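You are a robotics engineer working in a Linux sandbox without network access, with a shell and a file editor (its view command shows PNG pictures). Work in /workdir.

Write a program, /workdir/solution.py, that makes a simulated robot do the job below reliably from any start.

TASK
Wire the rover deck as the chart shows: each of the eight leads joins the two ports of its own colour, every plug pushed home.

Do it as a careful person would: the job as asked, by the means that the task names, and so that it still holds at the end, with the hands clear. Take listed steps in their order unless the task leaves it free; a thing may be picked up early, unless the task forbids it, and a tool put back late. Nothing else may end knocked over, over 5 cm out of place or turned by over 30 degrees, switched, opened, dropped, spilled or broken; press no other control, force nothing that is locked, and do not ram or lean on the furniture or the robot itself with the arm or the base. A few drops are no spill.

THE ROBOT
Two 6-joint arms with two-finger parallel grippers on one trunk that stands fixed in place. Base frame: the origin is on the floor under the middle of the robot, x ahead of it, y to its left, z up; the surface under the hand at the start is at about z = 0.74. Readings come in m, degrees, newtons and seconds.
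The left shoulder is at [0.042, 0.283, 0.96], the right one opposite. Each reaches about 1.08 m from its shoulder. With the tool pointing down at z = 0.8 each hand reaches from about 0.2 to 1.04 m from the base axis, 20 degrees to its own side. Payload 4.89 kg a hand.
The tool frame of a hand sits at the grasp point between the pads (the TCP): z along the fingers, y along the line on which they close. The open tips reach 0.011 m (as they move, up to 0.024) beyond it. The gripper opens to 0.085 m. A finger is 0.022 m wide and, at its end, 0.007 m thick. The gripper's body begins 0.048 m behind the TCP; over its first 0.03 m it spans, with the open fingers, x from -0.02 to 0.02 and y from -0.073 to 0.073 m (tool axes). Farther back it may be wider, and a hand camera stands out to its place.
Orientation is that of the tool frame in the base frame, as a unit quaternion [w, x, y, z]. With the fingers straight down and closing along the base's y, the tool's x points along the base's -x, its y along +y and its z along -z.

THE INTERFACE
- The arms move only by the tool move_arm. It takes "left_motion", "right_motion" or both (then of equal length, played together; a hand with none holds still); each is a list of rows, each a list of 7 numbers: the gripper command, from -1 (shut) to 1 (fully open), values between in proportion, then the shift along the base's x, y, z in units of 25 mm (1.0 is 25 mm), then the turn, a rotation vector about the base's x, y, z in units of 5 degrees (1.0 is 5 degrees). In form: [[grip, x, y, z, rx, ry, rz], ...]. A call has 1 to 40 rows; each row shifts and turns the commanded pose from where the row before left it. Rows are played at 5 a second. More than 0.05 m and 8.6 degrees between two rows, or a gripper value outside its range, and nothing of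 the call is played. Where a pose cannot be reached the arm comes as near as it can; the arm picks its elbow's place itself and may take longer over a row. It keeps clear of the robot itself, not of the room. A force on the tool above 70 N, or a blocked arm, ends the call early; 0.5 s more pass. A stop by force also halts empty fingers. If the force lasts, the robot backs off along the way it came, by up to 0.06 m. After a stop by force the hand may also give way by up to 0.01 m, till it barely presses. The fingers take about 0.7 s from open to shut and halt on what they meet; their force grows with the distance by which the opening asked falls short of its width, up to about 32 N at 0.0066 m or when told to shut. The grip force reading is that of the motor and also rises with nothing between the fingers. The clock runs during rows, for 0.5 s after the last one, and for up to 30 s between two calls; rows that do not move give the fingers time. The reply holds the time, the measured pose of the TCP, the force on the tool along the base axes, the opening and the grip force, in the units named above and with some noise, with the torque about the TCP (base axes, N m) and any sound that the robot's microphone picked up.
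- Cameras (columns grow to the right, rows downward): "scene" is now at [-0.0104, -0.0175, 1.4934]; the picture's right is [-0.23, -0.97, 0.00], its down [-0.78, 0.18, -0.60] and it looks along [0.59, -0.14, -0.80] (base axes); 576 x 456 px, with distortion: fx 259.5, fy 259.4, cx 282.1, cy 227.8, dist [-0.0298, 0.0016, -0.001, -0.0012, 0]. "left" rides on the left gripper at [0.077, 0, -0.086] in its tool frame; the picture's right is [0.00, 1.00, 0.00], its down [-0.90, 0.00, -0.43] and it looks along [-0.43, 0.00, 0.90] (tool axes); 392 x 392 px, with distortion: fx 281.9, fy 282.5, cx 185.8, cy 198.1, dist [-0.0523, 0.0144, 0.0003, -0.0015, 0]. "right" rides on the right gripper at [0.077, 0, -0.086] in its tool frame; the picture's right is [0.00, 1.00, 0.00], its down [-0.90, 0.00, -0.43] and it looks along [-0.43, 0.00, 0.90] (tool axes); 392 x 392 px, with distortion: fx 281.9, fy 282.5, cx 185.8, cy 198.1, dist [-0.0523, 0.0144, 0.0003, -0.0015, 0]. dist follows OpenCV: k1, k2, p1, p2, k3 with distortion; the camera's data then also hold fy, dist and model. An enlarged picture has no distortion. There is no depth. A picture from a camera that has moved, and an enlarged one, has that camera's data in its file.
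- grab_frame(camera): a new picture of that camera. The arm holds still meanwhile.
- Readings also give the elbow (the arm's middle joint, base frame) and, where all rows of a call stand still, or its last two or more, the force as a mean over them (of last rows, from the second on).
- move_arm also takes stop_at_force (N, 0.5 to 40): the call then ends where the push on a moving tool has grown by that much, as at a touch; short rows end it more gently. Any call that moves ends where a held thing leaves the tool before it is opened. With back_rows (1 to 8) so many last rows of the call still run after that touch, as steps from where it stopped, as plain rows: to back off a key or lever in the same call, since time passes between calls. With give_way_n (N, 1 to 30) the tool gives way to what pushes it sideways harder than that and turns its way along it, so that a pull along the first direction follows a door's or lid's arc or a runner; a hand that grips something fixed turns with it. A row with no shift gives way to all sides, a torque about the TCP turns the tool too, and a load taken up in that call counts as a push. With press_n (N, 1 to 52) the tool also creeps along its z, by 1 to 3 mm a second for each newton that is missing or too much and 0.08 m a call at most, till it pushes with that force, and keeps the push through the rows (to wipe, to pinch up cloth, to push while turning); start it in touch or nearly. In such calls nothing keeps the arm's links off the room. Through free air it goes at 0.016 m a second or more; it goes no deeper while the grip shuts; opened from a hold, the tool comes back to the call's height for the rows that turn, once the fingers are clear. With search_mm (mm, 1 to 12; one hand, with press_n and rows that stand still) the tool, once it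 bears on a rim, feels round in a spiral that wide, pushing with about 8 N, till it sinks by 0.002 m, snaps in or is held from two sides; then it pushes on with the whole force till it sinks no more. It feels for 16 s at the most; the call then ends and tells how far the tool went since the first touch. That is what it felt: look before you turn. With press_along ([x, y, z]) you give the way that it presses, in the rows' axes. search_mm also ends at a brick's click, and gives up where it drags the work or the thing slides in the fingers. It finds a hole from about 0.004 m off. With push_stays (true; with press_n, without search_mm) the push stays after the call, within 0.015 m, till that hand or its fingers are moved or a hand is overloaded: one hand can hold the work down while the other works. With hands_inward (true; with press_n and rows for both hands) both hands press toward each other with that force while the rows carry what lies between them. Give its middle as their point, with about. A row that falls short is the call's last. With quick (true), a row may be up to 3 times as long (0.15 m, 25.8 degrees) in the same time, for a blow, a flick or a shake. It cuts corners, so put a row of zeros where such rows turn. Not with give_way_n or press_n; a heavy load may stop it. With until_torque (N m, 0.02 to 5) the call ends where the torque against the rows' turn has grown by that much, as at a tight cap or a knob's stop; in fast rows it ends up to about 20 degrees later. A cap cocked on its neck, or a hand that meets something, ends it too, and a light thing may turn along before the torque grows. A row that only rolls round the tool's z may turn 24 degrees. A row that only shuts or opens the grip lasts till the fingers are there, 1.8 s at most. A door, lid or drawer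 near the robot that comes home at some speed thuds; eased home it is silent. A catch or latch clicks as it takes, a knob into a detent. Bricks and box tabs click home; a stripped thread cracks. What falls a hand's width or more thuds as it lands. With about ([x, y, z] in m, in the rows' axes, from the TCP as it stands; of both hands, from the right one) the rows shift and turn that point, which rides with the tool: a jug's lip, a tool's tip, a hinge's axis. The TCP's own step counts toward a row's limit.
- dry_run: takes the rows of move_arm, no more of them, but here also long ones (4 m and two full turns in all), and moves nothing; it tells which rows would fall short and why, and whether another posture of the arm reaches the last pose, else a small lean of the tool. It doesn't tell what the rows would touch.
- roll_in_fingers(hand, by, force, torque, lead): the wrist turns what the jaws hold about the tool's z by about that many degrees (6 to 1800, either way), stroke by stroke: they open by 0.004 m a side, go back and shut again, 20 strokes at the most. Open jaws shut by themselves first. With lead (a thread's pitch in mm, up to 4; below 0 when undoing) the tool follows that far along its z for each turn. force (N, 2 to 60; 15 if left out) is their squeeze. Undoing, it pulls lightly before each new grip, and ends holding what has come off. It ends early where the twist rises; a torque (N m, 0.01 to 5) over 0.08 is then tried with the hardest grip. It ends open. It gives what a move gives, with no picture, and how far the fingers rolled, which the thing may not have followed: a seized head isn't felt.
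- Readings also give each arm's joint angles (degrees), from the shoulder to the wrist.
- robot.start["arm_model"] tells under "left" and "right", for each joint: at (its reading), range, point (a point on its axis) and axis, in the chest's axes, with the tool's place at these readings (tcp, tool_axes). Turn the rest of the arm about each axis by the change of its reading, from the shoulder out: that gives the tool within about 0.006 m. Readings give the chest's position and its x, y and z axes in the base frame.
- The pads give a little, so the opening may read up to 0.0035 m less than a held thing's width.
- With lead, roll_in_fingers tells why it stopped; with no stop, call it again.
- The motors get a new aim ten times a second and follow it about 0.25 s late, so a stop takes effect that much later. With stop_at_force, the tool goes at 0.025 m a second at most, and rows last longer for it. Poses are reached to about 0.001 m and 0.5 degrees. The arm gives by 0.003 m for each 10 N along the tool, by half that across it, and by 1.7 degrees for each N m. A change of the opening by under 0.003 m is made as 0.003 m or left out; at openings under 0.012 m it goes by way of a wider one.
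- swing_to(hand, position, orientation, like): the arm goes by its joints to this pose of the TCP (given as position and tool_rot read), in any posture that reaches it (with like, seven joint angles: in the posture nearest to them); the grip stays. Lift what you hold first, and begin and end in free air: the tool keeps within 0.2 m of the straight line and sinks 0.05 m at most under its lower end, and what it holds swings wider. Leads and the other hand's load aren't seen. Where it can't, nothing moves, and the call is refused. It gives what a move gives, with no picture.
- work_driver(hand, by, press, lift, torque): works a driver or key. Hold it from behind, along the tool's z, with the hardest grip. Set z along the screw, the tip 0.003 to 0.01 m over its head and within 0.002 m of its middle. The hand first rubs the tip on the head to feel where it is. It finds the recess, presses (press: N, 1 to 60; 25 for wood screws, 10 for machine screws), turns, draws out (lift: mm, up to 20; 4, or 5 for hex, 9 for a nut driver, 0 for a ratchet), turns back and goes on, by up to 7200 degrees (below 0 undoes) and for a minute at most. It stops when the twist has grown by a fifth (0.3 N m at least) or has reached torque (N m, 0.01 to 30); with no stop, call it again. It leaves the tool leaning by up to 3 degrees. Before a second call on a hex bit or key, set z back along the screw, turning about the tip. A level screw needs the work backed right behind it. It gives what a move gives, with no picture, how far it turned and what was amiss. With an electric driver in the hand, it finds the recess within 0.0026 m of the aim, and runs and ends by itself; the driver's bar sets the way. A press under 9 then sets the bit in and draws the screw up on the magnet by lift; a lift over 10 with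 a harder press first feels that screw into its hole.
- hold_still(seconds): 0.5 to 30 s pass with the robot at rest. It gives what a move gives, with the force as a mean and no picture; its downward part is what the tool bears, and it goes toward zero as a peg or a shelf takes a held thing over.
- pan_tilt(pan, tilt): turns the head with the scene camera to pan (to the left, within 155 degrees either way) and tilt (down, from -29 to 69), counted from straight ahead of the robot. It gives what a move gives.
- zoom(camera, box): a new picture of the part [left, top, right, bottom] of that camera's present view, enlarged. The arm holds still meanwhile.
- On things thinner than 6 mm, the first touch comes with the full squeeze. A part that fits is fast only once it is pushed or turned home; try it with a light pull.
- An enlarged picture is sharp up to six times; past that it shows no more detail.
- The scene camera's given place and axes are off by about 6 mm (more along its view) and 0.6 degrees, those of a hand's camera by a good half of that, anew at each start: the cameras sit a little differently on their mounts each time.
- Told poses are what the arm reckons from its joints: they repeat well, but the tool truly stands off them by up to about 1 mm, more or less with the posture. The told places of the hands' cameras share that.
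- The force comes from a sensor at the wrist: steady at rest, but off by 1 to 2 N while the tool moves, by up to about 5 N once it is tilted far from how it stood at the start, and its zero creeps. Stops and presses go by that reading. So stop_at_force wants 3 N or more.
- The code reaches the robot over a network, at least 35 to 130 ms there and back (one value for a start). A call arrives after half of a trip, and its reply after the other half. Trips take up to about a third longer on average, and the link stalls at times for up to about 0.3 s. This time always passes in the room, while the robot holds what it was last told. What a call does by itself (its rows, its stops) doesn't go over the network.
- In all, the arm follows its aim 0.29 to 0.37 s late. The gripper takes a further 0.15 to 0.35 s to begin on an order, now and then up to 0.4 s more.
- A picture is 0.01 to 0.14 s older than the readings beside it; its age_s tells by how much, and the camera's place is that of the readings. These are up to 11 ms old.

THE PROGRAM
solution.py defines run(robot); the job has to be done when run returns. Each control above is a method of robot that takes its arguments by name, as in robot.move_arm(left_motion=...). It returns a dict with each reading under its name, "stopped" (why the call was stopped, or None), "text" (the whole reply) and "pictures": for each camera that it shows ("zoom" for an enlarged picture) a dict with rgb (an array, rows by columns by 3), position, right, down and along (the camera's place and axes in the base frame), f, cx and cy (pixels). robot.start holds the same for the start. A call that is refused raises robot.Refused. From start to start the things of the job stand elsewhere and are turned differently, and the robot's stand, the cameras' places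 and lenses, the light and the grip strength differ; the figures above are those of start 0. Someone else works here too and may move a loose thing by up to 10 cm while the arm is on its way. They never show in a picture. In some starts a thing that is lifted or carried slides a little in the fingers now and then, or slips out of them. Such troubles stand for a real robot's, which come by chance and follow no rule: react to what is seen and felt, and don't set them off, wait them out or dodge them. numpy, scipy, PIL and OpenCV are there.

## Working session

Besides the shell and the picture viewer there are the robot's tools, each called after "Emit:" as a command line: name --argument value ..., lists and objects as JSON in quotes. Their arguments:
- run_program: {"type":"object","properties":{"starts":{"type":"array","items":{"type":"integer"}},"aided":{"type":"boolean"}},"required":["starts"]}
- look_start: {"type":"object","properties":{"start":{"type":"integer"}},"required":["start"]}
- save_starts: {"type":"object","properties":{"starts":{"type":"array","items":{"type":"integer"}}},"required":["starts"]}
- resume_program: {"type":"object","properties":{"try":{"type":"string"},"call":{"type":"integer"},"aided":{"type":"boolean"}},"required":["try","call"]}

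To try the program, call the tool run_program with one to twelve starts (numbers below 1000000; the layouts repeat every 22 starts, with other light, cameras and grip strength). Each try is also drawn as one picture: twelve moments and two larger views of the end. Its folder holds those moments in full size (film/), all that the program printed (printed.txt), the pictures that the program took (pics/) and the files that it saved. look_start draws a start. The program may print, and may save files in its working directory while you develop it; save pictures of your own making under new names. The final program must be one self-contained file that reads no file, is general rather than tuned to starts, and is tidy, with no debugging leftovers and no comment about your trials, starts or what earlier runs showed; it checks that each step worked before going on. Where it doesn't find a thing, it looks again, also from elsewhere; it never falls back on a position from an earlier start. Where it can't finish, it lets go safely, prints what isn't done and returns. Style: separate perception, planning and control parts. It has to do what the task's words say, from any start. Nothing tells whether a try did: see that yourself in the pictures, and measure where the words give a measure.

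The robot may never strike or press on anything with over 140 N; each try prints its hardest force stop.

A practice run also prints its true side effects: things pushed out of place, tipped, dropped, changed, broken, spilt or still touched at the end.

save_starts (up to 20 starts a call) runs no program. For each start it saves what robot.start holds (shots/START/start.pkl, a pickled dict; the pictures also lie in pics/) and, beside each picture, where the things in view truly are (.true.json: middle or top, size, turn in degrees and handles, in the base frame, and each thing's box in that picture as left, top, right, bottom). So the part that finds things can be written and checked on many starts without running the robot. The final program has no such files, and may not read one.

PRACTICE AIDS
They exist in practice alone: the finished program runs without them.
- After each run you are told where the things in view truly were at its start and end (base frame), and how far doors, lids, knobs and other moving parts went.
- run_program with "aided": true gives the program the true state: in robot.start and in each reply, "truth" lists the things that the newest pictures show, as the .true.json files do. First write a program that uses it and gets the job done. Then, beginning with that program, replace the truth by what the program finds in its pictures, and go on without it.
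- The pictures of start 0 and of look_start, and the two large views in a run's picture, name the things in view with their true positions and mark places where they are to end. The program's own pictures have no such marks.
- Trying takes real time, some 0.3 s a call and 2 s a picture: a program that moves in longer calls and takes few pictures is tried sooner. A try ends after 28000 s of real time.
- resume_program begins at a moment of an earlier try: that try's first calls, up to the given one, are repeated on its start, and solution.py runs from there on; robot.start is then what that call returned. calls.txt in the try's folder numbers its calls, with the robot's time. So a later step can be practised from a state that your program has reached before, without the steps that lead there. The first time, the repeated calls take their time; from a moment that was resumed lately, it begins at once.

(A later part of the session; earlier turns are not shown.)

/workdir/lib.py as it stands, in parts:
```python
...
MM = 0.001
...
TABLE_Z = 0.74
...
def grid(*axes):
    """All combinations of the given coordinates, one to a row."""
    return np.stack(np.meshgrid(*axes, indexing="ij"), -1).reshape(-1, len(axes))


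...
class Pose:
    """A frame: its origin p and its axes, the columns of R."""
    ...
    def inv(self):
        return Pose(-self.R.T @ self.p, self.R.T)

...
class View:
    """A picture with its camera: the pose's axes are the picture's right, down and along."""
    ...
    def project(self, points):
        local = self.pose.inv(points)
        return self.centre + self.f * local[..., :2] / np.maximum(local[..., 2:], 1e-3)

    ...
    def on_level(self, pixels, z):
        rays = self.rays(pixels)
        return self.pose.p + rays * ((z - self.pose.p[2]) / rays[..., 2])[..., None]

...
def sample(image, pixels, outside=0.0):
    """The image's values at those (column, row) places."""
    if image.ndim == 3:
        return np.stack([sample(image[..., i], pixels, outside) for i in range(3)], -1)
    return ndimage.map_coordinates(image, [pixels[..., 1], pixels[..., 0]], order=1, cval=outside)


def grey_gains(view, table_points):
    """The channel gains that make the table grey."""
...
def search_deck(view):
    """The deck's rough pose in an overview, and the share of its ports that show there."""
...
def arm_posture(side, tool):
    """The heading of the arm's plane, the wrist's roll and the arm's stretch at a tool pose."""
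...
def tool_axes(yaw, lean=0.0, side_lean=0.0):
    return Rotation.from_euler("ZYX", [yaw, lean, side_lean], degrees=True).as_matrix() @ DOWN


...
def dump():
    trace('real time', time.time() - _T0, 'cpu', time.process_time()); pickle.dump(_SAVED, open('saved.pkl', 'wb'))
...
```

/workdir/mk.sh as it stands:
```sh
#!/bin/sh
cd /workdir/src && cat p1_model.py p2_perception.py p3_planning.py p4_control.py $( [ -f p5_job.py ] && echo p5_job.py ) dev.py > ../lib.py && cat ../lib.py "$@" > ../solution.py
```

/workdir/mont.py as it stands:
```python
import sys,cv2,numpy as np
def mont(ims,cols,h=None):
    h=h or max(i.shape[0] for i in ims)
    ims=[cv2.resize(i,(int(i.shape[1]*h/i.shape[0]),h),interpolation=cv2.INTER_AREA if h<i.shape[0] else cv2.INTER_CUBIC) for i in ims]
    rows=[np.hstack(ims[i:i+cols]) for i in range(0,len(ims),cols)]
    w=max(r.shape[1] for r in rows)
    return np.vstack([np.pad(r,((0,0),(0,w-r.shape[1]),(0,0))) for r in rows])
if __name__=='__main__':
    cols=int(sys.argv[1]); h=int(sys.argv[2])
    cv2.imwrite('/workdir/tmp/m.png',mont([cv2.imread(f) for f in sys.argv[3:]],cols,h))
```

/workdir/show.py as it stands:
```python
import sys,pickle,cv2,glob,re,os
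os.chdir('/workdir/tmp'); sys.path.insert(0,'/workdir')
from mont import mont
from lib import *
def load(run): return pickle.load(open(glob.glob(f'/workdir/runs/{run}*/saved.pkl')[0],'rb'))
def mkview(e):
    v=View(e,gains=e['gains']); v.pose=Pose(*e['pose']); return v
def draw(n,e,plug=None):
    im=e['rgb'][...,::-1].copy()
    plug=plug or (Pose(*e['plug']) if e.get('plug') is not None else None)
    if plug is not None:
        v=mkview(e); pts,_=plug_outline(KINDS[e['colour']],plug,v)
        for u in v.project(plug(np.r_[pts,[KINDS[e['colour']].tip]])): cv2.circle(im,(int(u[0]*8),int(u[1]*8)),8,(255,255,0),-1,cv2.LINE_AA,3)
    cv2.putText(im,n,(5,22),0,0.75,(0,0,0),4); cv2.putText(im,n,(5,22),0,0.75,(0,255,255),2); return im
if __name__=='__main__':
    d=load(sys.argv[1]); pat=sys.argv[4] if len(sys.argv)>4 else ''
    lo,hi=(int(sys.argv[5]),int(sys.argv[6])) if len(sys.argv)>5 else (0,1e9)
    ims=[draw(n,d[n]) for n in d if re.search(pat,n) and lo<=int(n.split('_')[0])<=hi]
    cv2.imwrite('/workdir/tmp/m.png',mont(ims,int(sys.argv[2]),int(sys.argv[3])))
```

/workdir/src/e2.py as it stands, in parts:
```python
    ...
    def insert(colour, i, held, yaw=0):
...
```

View /workdir/runs/010_start30/film.png

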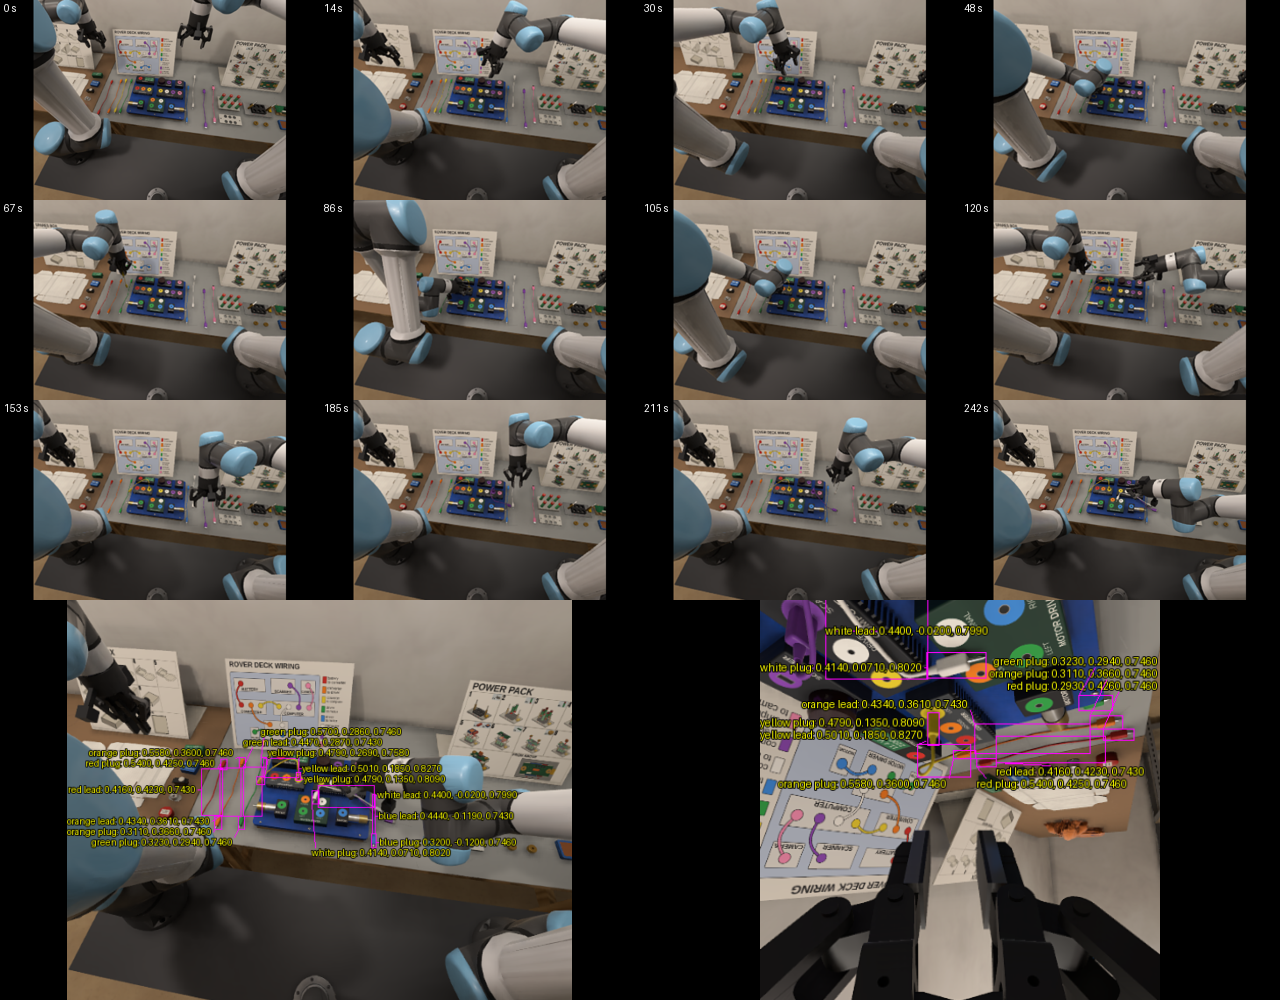

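```bash
cd /workdir && ./mk.sh e2.py && python3 show.py 010 5 380 && python3 -c "
import pickle
d=pickle.load(open('runs/010_start30/saved.pkl','rb'))
for k,v in d.items(): print(k, v['rgb'].shape, end='; ')
"; ls tmp
```

```text
023_ov (392, 392, 3); 026_find (392, 392, 3); 031_held (392, 392, 3); 038_sc (392, 392, 3); 040_pivoted (392, 392, 3); 043_sc (392, 392, 3); 047_over (392, 392, 3); 052_in (392, 392, 3); 056_ov (392, 392, 3); 059_find (392, 392, 3); 064_held (392, 392, 3); 071_sc (392, 392, 3); 073_pivoted (392, 392, 3); 076_sc (392, 392, 3); 080_over (392, 392, 3); 085_in (392, 392, 3); 090_ov (392, 392, 3); 093_find (392, 392, 3); 100_over (392, 392, 3); 103_in (392, 392, 3); 107_ov (392, 392, 3); 110_find (392, 392, 3); 115_held (392, 392, 3); 122_sc (392, 392, 3); 124_pivoted (392, 392, 3); 127_sc (392, 392, 3); 131_over (392, 392, 3); 136_in (392, 392, 3); all.png
cal0.pkl
log.txt
m.png
```

View /workdir/tmp/m.png

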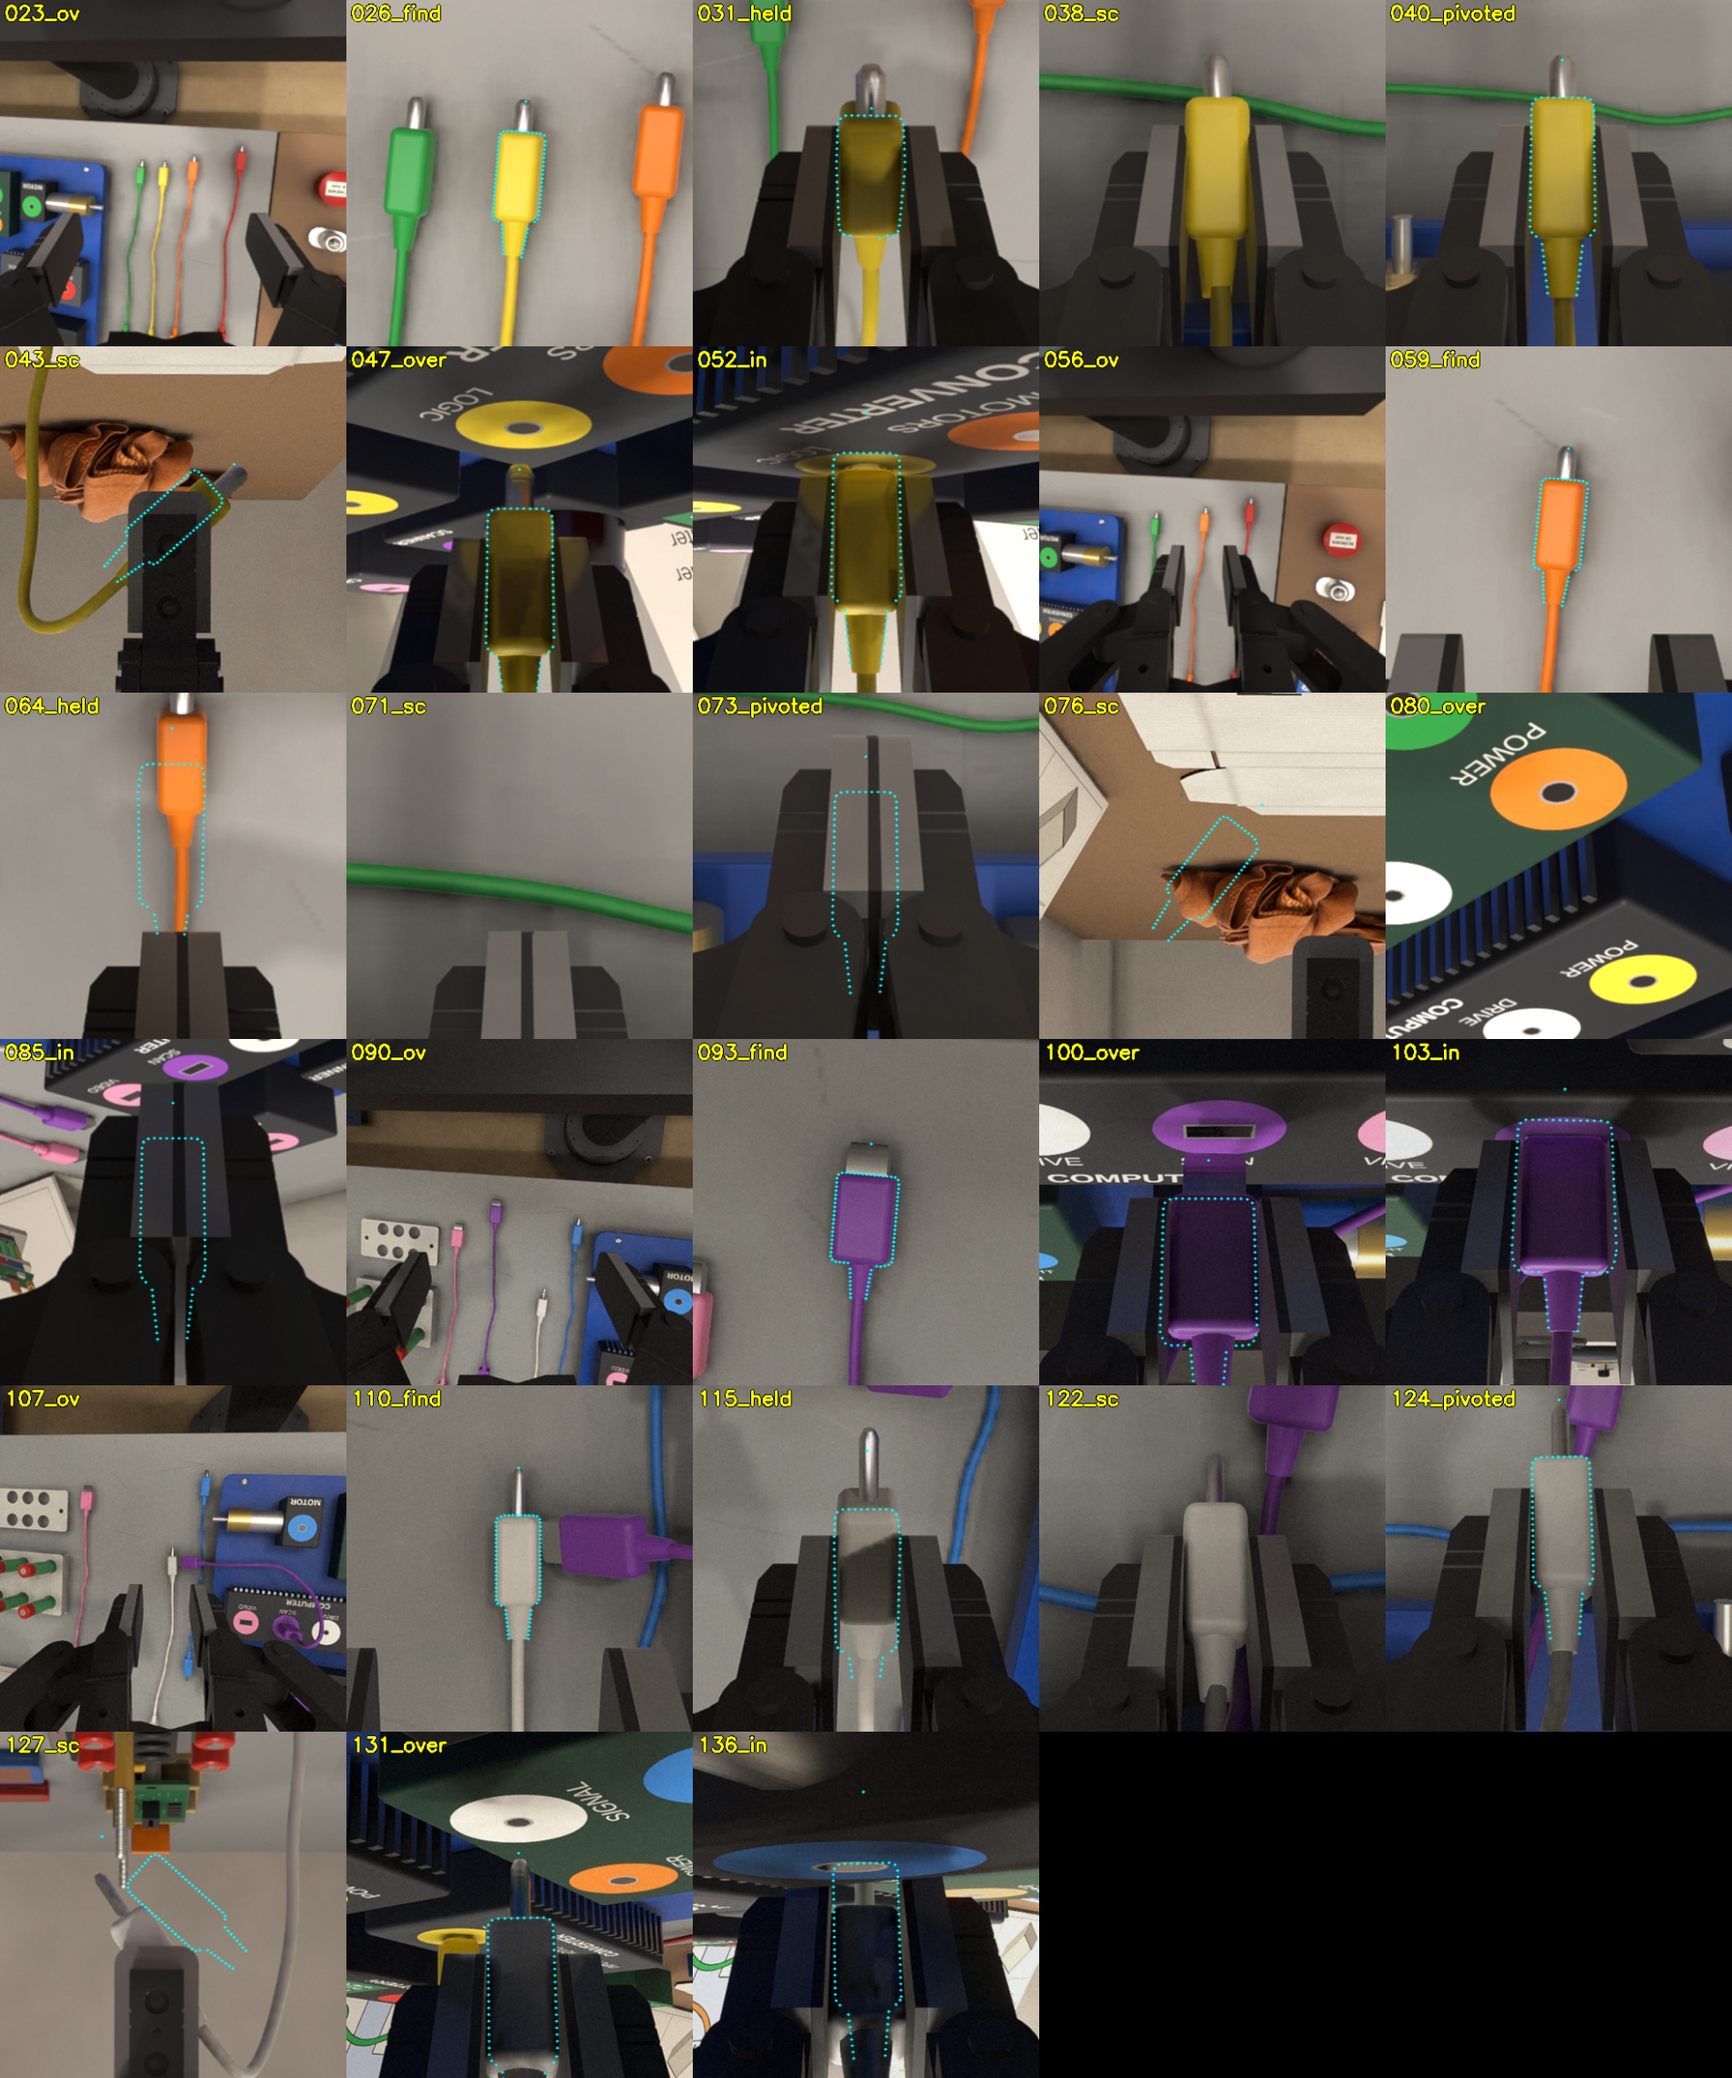

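```bash
cd /workdir && sed -n '58,63p;77,82p' runs/010*/calls.txt | cut -c1-600; grep -l -i "dry" runs/*/printed.txt runs/*/log.txt; grep -h -i -m6 "dry\|fall short\|posture" runs/*/printed.txt runs/*/log.txt | cut -c1-700 | head -12; python3 -c "
import pickle
d=pickle.load(open('shots/0/start.pkl','rb'))
print(d.keys()); print(d['arm_model']['left'])"
```

```text
58 95.1 s move_arm
59 95.1 s zoom
60 97.4 s move_arm
61 98.3 s move_arm
62 100.0 s move_arm
63 101.3 s move_arm
77 124.0 s move_arm
78 126.8 s move_arm
79 127.6 s move_arm
80 127.7 s zoom
81 128.6 s move_arm
82 131.3 s move_arm
dict_keys(['stopped', 'text', 't', 'left_position', 'left_tool_rot', 'left_wrist_force', 'left_torque', 'left_gripper_width', 'left_grip_force', 'left_joint angles', 'left_elbow', 'right_position', 'right_tool_rot', 'right_wrist_force', 'right_torque', 'right_gripper_width', 'right_grip_force', 'right_joint angles', 'right_elbow', 'chest position', 'chest axes', 'head pan, tilt', 'pictures', 'arm_model'])
{'at': [7.42, 10.46, 0.0, 92.1, 102.58, 89.99, 7.43], 'range': [[-170.0, 170.0], [-95.0, 112.0], [0.0, 0.0], [2.0, 164.0], [-66.0, 273.0], [-170.0, 170.0], [-175.0, 175.0]], 'point': [[0.06, 0.42, 0.0], [0.0422, 0.2832, 0.0], [0.0422, 0.2832, 0.0], [0.1356, 0.4031, 0.4179], [0.515, 0.3537, 0.3327], [0.4986, 0.2278, 0.3327], [0.5978, 0.2148, 0.2328]], 'axis': [[0.0, 0.0, -1.0], [0.1291, 0.9916, 0.0], [0.0, 0.0, 0.0], [0.1291, 0.9916, 0.0], [-0.1291, -0.9916, 0.0], [0.9916, -0.1291, 0.0003], [-0.0003, 0.0001, 1.0]], 'slides': [False, False, False, False, False, False, False], 'tcp': [0.5979, 0.2148, 0.0907], 'tool_axes': [[-1.0, -0.0001, -0.0003], [-0.0001, 1.0, -0.0001], [0.0003, -0.0001, -1.0]]}
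```

```bash
cd /workdir && cat > t_top.py <<'E'
import os,sys,pickle
os.chdir('/workdir/tmp'); sys.path.insert(0,'/workdir')
from lib import *
from mont import mont
ims=[]
for s in range(0,20):
    d=pickle.load(open(f'/workdir/shots/{s}/start.pkl','rb')); p=dict(d['pictures']['scene'])
    K=np.array([[p['f'],0,p['cx']],[0,p.get('fy',p['f']),p['cy']],[0,0,1]])
    p['rgb']=cv2.undistort(np.asarray(p['rgb']),K,np.array(p['dist']))
    v=View(p); g=grey_gains(v, grid(np.arange(.35,.8,.02), np.arange(-.5,.4,.02), [TABLE_Z])); v=View(p,gains=g)
    deck,q=search_deck(v)
    xs=np.arange(520,-160,-2.5); ys=np.arange(620,-620,-2.5)
    im=sample(v.rgb,v.project(deck(grid(xs,ys,[0])*MM))).reshape(len(xs),len(ys),3)
    im=np.uint8(np.clip(im/np.median(im)*0.45,0,1)*255)[...,::-1].copy()
    for x in (280,-105): cv2.line(im,(0,int((520-x)/2.5)),(20,int((520-x)/2.5)),(0,255,255)); cv2.line(im,(240,int((520-x)/2.5)),(256,int((520-x)/2.5)),(0,255,255))
    for y in (390,-390): cv2.line(im,(int((620-y)/2.5),250),(int((620-y)/2.5),272),(0,255,255))
    cv2.putText(im,'%d %s'%(s,(deck.p[:2]*1000).round()),(5,15),0,0.5,(0,0,255),1); ims.append(im)
cv2.imwrite('m.png',mont(ims,4))
E
python3 t_top.py
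```

```text
(no output)
```

View /workdir/tmp/m.png

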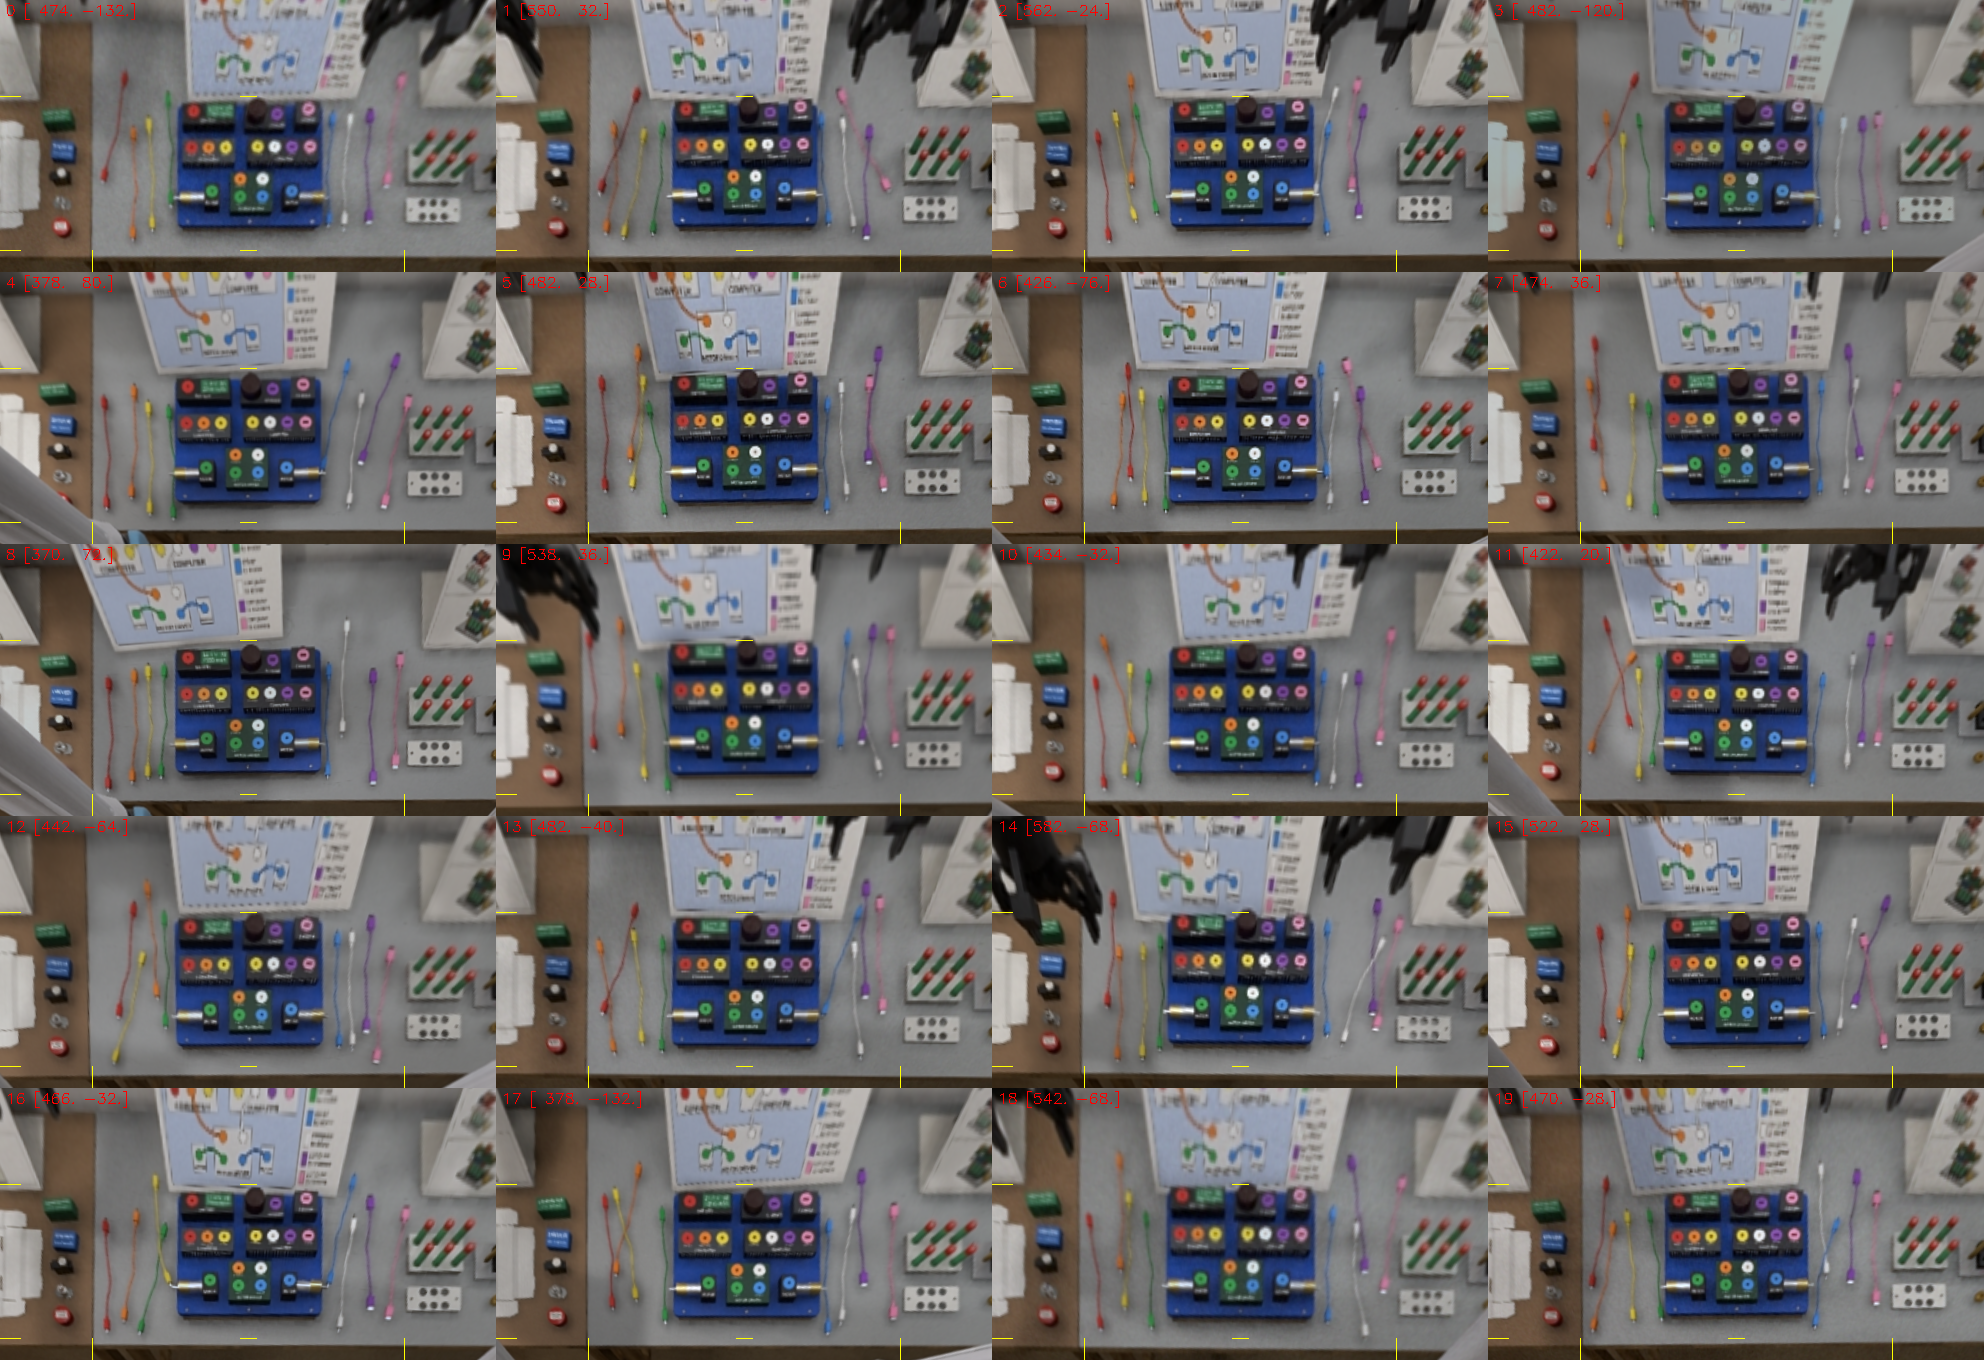

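```bash
cd /workdir && cat > t_x.py <<'E'
import os,sys,pickle
os.chdir('/workdir/tmp'); sys.path.insert(0,'/workdir')
from lib import *
from mont import mont
for p,a in (((312.8,367.1,809.6),(-1,0,0)),((333.3,141.6,913.9),(-50,-37,0)),((323.8,327.6,766.7),(0,0,0))):
    print(arm_posture('left',Pose(np.array(p)*MM,tool_axes(*a))))
ims=[]
for s in (6,17,8):
    d=pickle.load(open(f'/workdir/shots/{s}/start.pkl','rb')); p=dict(d['pictures']['scene'])
    K=np.array([[p['f'],0,p['cx']],[0,p.get('fy',p['f']),p['cy']],[0,0,1]])
    p['rgb']=cv2.undistort(np.asarray(p['rgb']),K,np.array(p['dist']))
    v=View(p); g=grey_gains(v, grid(np.arange(.35,.8,.02), np.arange(-.5,.4,.02), [TABLE_Z])); v=View(p,gains=g)
    deck,q=search_deck(v)
    for lean in (10,20):
        hs=np.arange(420,-20,-2.); ys=np.arange(450,-800,-2.)
        G=grid(hs,ys); P=np.c_[280+G[:,0]*np.sin(np.radians(lean)),G[:,1],G[:,0]*np.cos(np.radians(lean))]
        im=sample(v.rgb,v.project(deck(P*MM))).reshape(len(hs),len(ys),3)
        im=np.uint8(np.clip(im/np.median(im)*0.5,0,1)*255)[...,::-1].copy()
        for y in range(0,im.shape[1],50): cv2.line(im,(y,0),(y,im.shape[0]),(0,255,0))
        for h in (0,100,200,300): cv2.line(im,(0,(420-h)//2),(30,(420-h)//2),(0,0,255))
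        ims.append(im)
cv2.imwrite('m.png',mont(ims,2))
E
python3 t_x.py
```

```text
(np.float64(19.43455551955568), np.float64(-20.43455551955568), np.float64(0.15159779827161918))
(np.float64(-9.748489049603748), np.float64(-34.063845474169604), np.float64(0.15345594788054387))
(np.float64(9.342838975596418), np.float64(-9.342838975596418), np.float64(0.1532443968208012))
```

View /workdir/tmp/m.png

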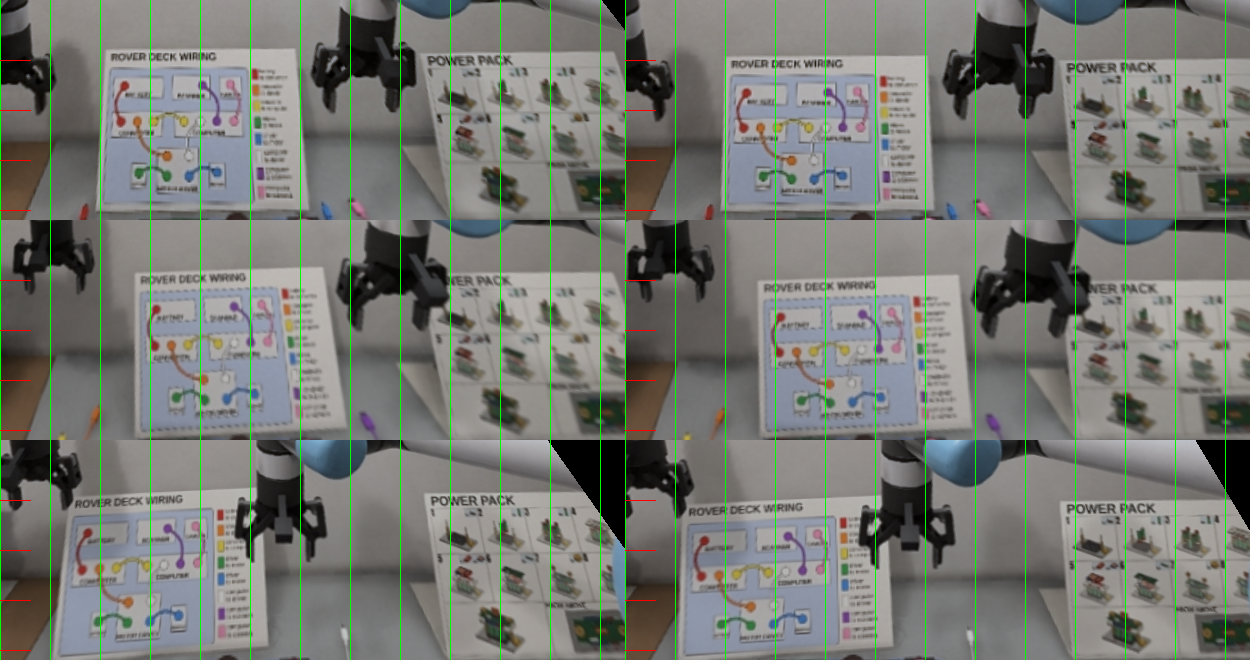

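```bash
cd /workdir && cat > t_x.py <<'E'
import os,sys,pickle,json
os.chdir('/workdir/tmp'); sys.path.insert(0,'/workdir')
from lib import *
import lib; lib.trace=lambda *a:None
out={}
for s in range(0,20):
    d=pickle.load(open(f'/workdir/shots/{s}/start.pkl','rb')); p=dict(d['pictures']['scene'])
    K=np.array([[p['f'],0,p['cx']],[0,p.get('fy',p['f']),p['cy']],[0,0,1]])
    p['rgb']=cv2.undistort(np.asarray(p['rgb']),K,np.array(p['dist']))
    v=View(p); g=grey_gains(v, grid(np.arange(.35,.8,.02), np.arange(-.5,.4,.02), [TABLE_Z])); v=View(p,gains=g)
    deck,q=search_deck(v)
    T=json.load(open(f'/workdir/shots/{s}/pics/000_scene.true.json'))
    T=T if isinstance(T,list) else T.get('things',T)
    if s==0: print(T[:3] if isinstance(T,list) else T)
    P=[t for t in T if 'plug' in t['name']]
    key=[k for k in P[0] if k in('middle','position','top')][0]
    off=[]
    for t in P:
        b=t['box']; off.append(np.array(t[key])-v.on_level([(b[0]+b[2])/2,(b[1]+b[3])/2],0.746))
    print(s,deck.p[:2],[(t['name'][0],(deck.inv(t[key])[:2]/MM).round().astype(int).tolist()) for t in P if t['name'][0] in 'gb'])
    out[s]=(deck.p,[(t['name'].split()[0],np.array(t[key])) for t in P])
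pickle.dump(out,open('layouts.pkl','wb'))
E
python3 t_x.py
```

```text
[{'name': 'red lead', 'centre': [0.671, 0.208, 0.743], 'corners': [[0.57, 0.231, 0.746], [0.772, 0.189, 0.746], [0.772, 0.189, 0.746], [0.57, 0.231, 0.746]], 'top_z': 0.746, 'box': [178, 198, 190, 238]}, {'name': 'red plug', 'centre': [0.55, 0.235, 0.746], 'size': [0.012, 0.012, 0.046], 'yaw': -102.0, 'tilt': 90, 'foot_top_z': [0.74, 0.752], 'box': [175, 238, 180, 250]}, {'name': 'red plug', 'centre': [0.792, 0.185, 0.746], 'size': [0.012, 0.012, 0.046], 'yaw': -102.0, 'tilt': 90, 'foot_top_z': [0.74, 0.752], 'box': [189, 189, 193, 198]}]Traceback (most recent call last):
  File "/workdir/t_x.py", line 16, in <module>
    key=[k for k in P[0] if k in('middle','position','top')][0]
        ~~~~~~~~~~~~~~~~~~~~~~~~~~~~~~~~~~~~~~~~~~~~~~~~~~~~^^^
IndexError: list index out of range
```

```bash
cd /workdir && sed -i "s/key=\[k.*/key='centre'/; s/if s==0: print.*//; s/np.array(t\[key\])) for t in P\])/np.array(t[key]),t['yaw']) for t in P])/" t_x.py && python3 t_x.py
```

```text
Traceback (most recent call last):
  File "/workdir/t_x.py", line 19, in <module>
    b=t['box']; off.append(np.array(t[key])-v.on_level([(b[0]+b[2])/2,(b[1]+b[3])/2],0.746))
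      ~^^^^^^^
KeyError: 'box'
```

```bash
cd /workdir && sed -i "s/b=t\['box'\].*/pass/" t_x.py && python3 t_x.py
```

```text
0 [ 0.47 -0.13] [('g', [17, 201]), ('g', [264, 208]), ('b', [-34, -193]), ('b', [214, -202])]
1 [0.55 0.03] [('g', [-31, 222]), ('g', [216, 200]), ('b', [-10, -213]), ('b', [237, -197])]
2 [ 0.56 -0.02] [('g', [8, 215]), ('g', [250, 264]), ('b', [-46, -214]), ('b', [200, -219])]
3 [ 0.48 -0.12] [('g', [-43, 206]), ('g', [202, 235]), ('b', [-40, -205]), ('b', [207, -209])]
4 [0.38 0.08] [('g', [-86, 183]), ('g', [161, 194]), ('b', [32, -189]), ('b', [273, -247])]
5 [0.48 0.03] [('g', [-79, 197]), ('g', [167, 229]), ('b', [-75, -204]), ('b', [173, -207])]
6 [ 0.43 -0.08] [('g', [-63, 188]), ('g', [184, 198]), ('b', [17, -206]), ('b', [264, -195])]
7 [0.47 0.04] [('g', [-81, 187]), ('g', [166, 205]), ('b', [-18, -217]), ('b', [229, -219])]
8 [0.37 0.07] [('g', [-47, 222]), ('g', [200, 214]), ('b', [-49, -192]), ('b', [199, -195])]
9 [0.54 0.04] [('g', [-93, 177]), ('g', [154, 195]), ('b', [10, -244]), ('b', [257, -263])]
10 [ 0.43 -0.03] [('g', [-78, 263]), ('g', [169, 239]), ('b', [-77, -182]), ('b', [170, -197])]
11 [0.42 0.02] [('g', [-22, 215]), ('g', [225, 200]), ('b', [-68, -189]), ('b', [179, -213])]
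12 [ 0.44 -0.06] [('g', [-12, 194]), ('g', [236, 193]), ('b', [-62, -233]), ('b', [186, -231])]
13 [ 0.48 -0.04] [('g', [-62, 219]), ('g', [185, 220]), ('b', [28, -182]), ('b', [262, -260])]
14 [ 0.58 -0.07] [('g', [-61, 191]), ('g', [187, 190]), ('b', [-23, -223]), ('b', [225, -224])]
15 [0.52 0.03] [('g', [-73, 236]), ('g', [173, 206]), ('b', [-18, -217]), ('b', [230, -206])]
16 [ 0.47 -0.03] [('g', [-73, 277]), ('g', [168, 221]), ('b', [48, -195]), ('b', [289, -250])]
17 [ 0.38 -0.13] [('g', [-55, 205]), ('g', [192, 212]), ('b', [-85, -197]), ('b', [162, -199])]
18 [ 0.54 -0.07] [('g', [-83, 208]), ('g', [164, 222]), ('b', [-65, -222]), ('b', [182, -232])]
19 [ 0.47 -0.03] [('g', [-43, 194]), ('g', [203, 221]), ('b', [-68, -196]), ('b', [173, -249])]
```

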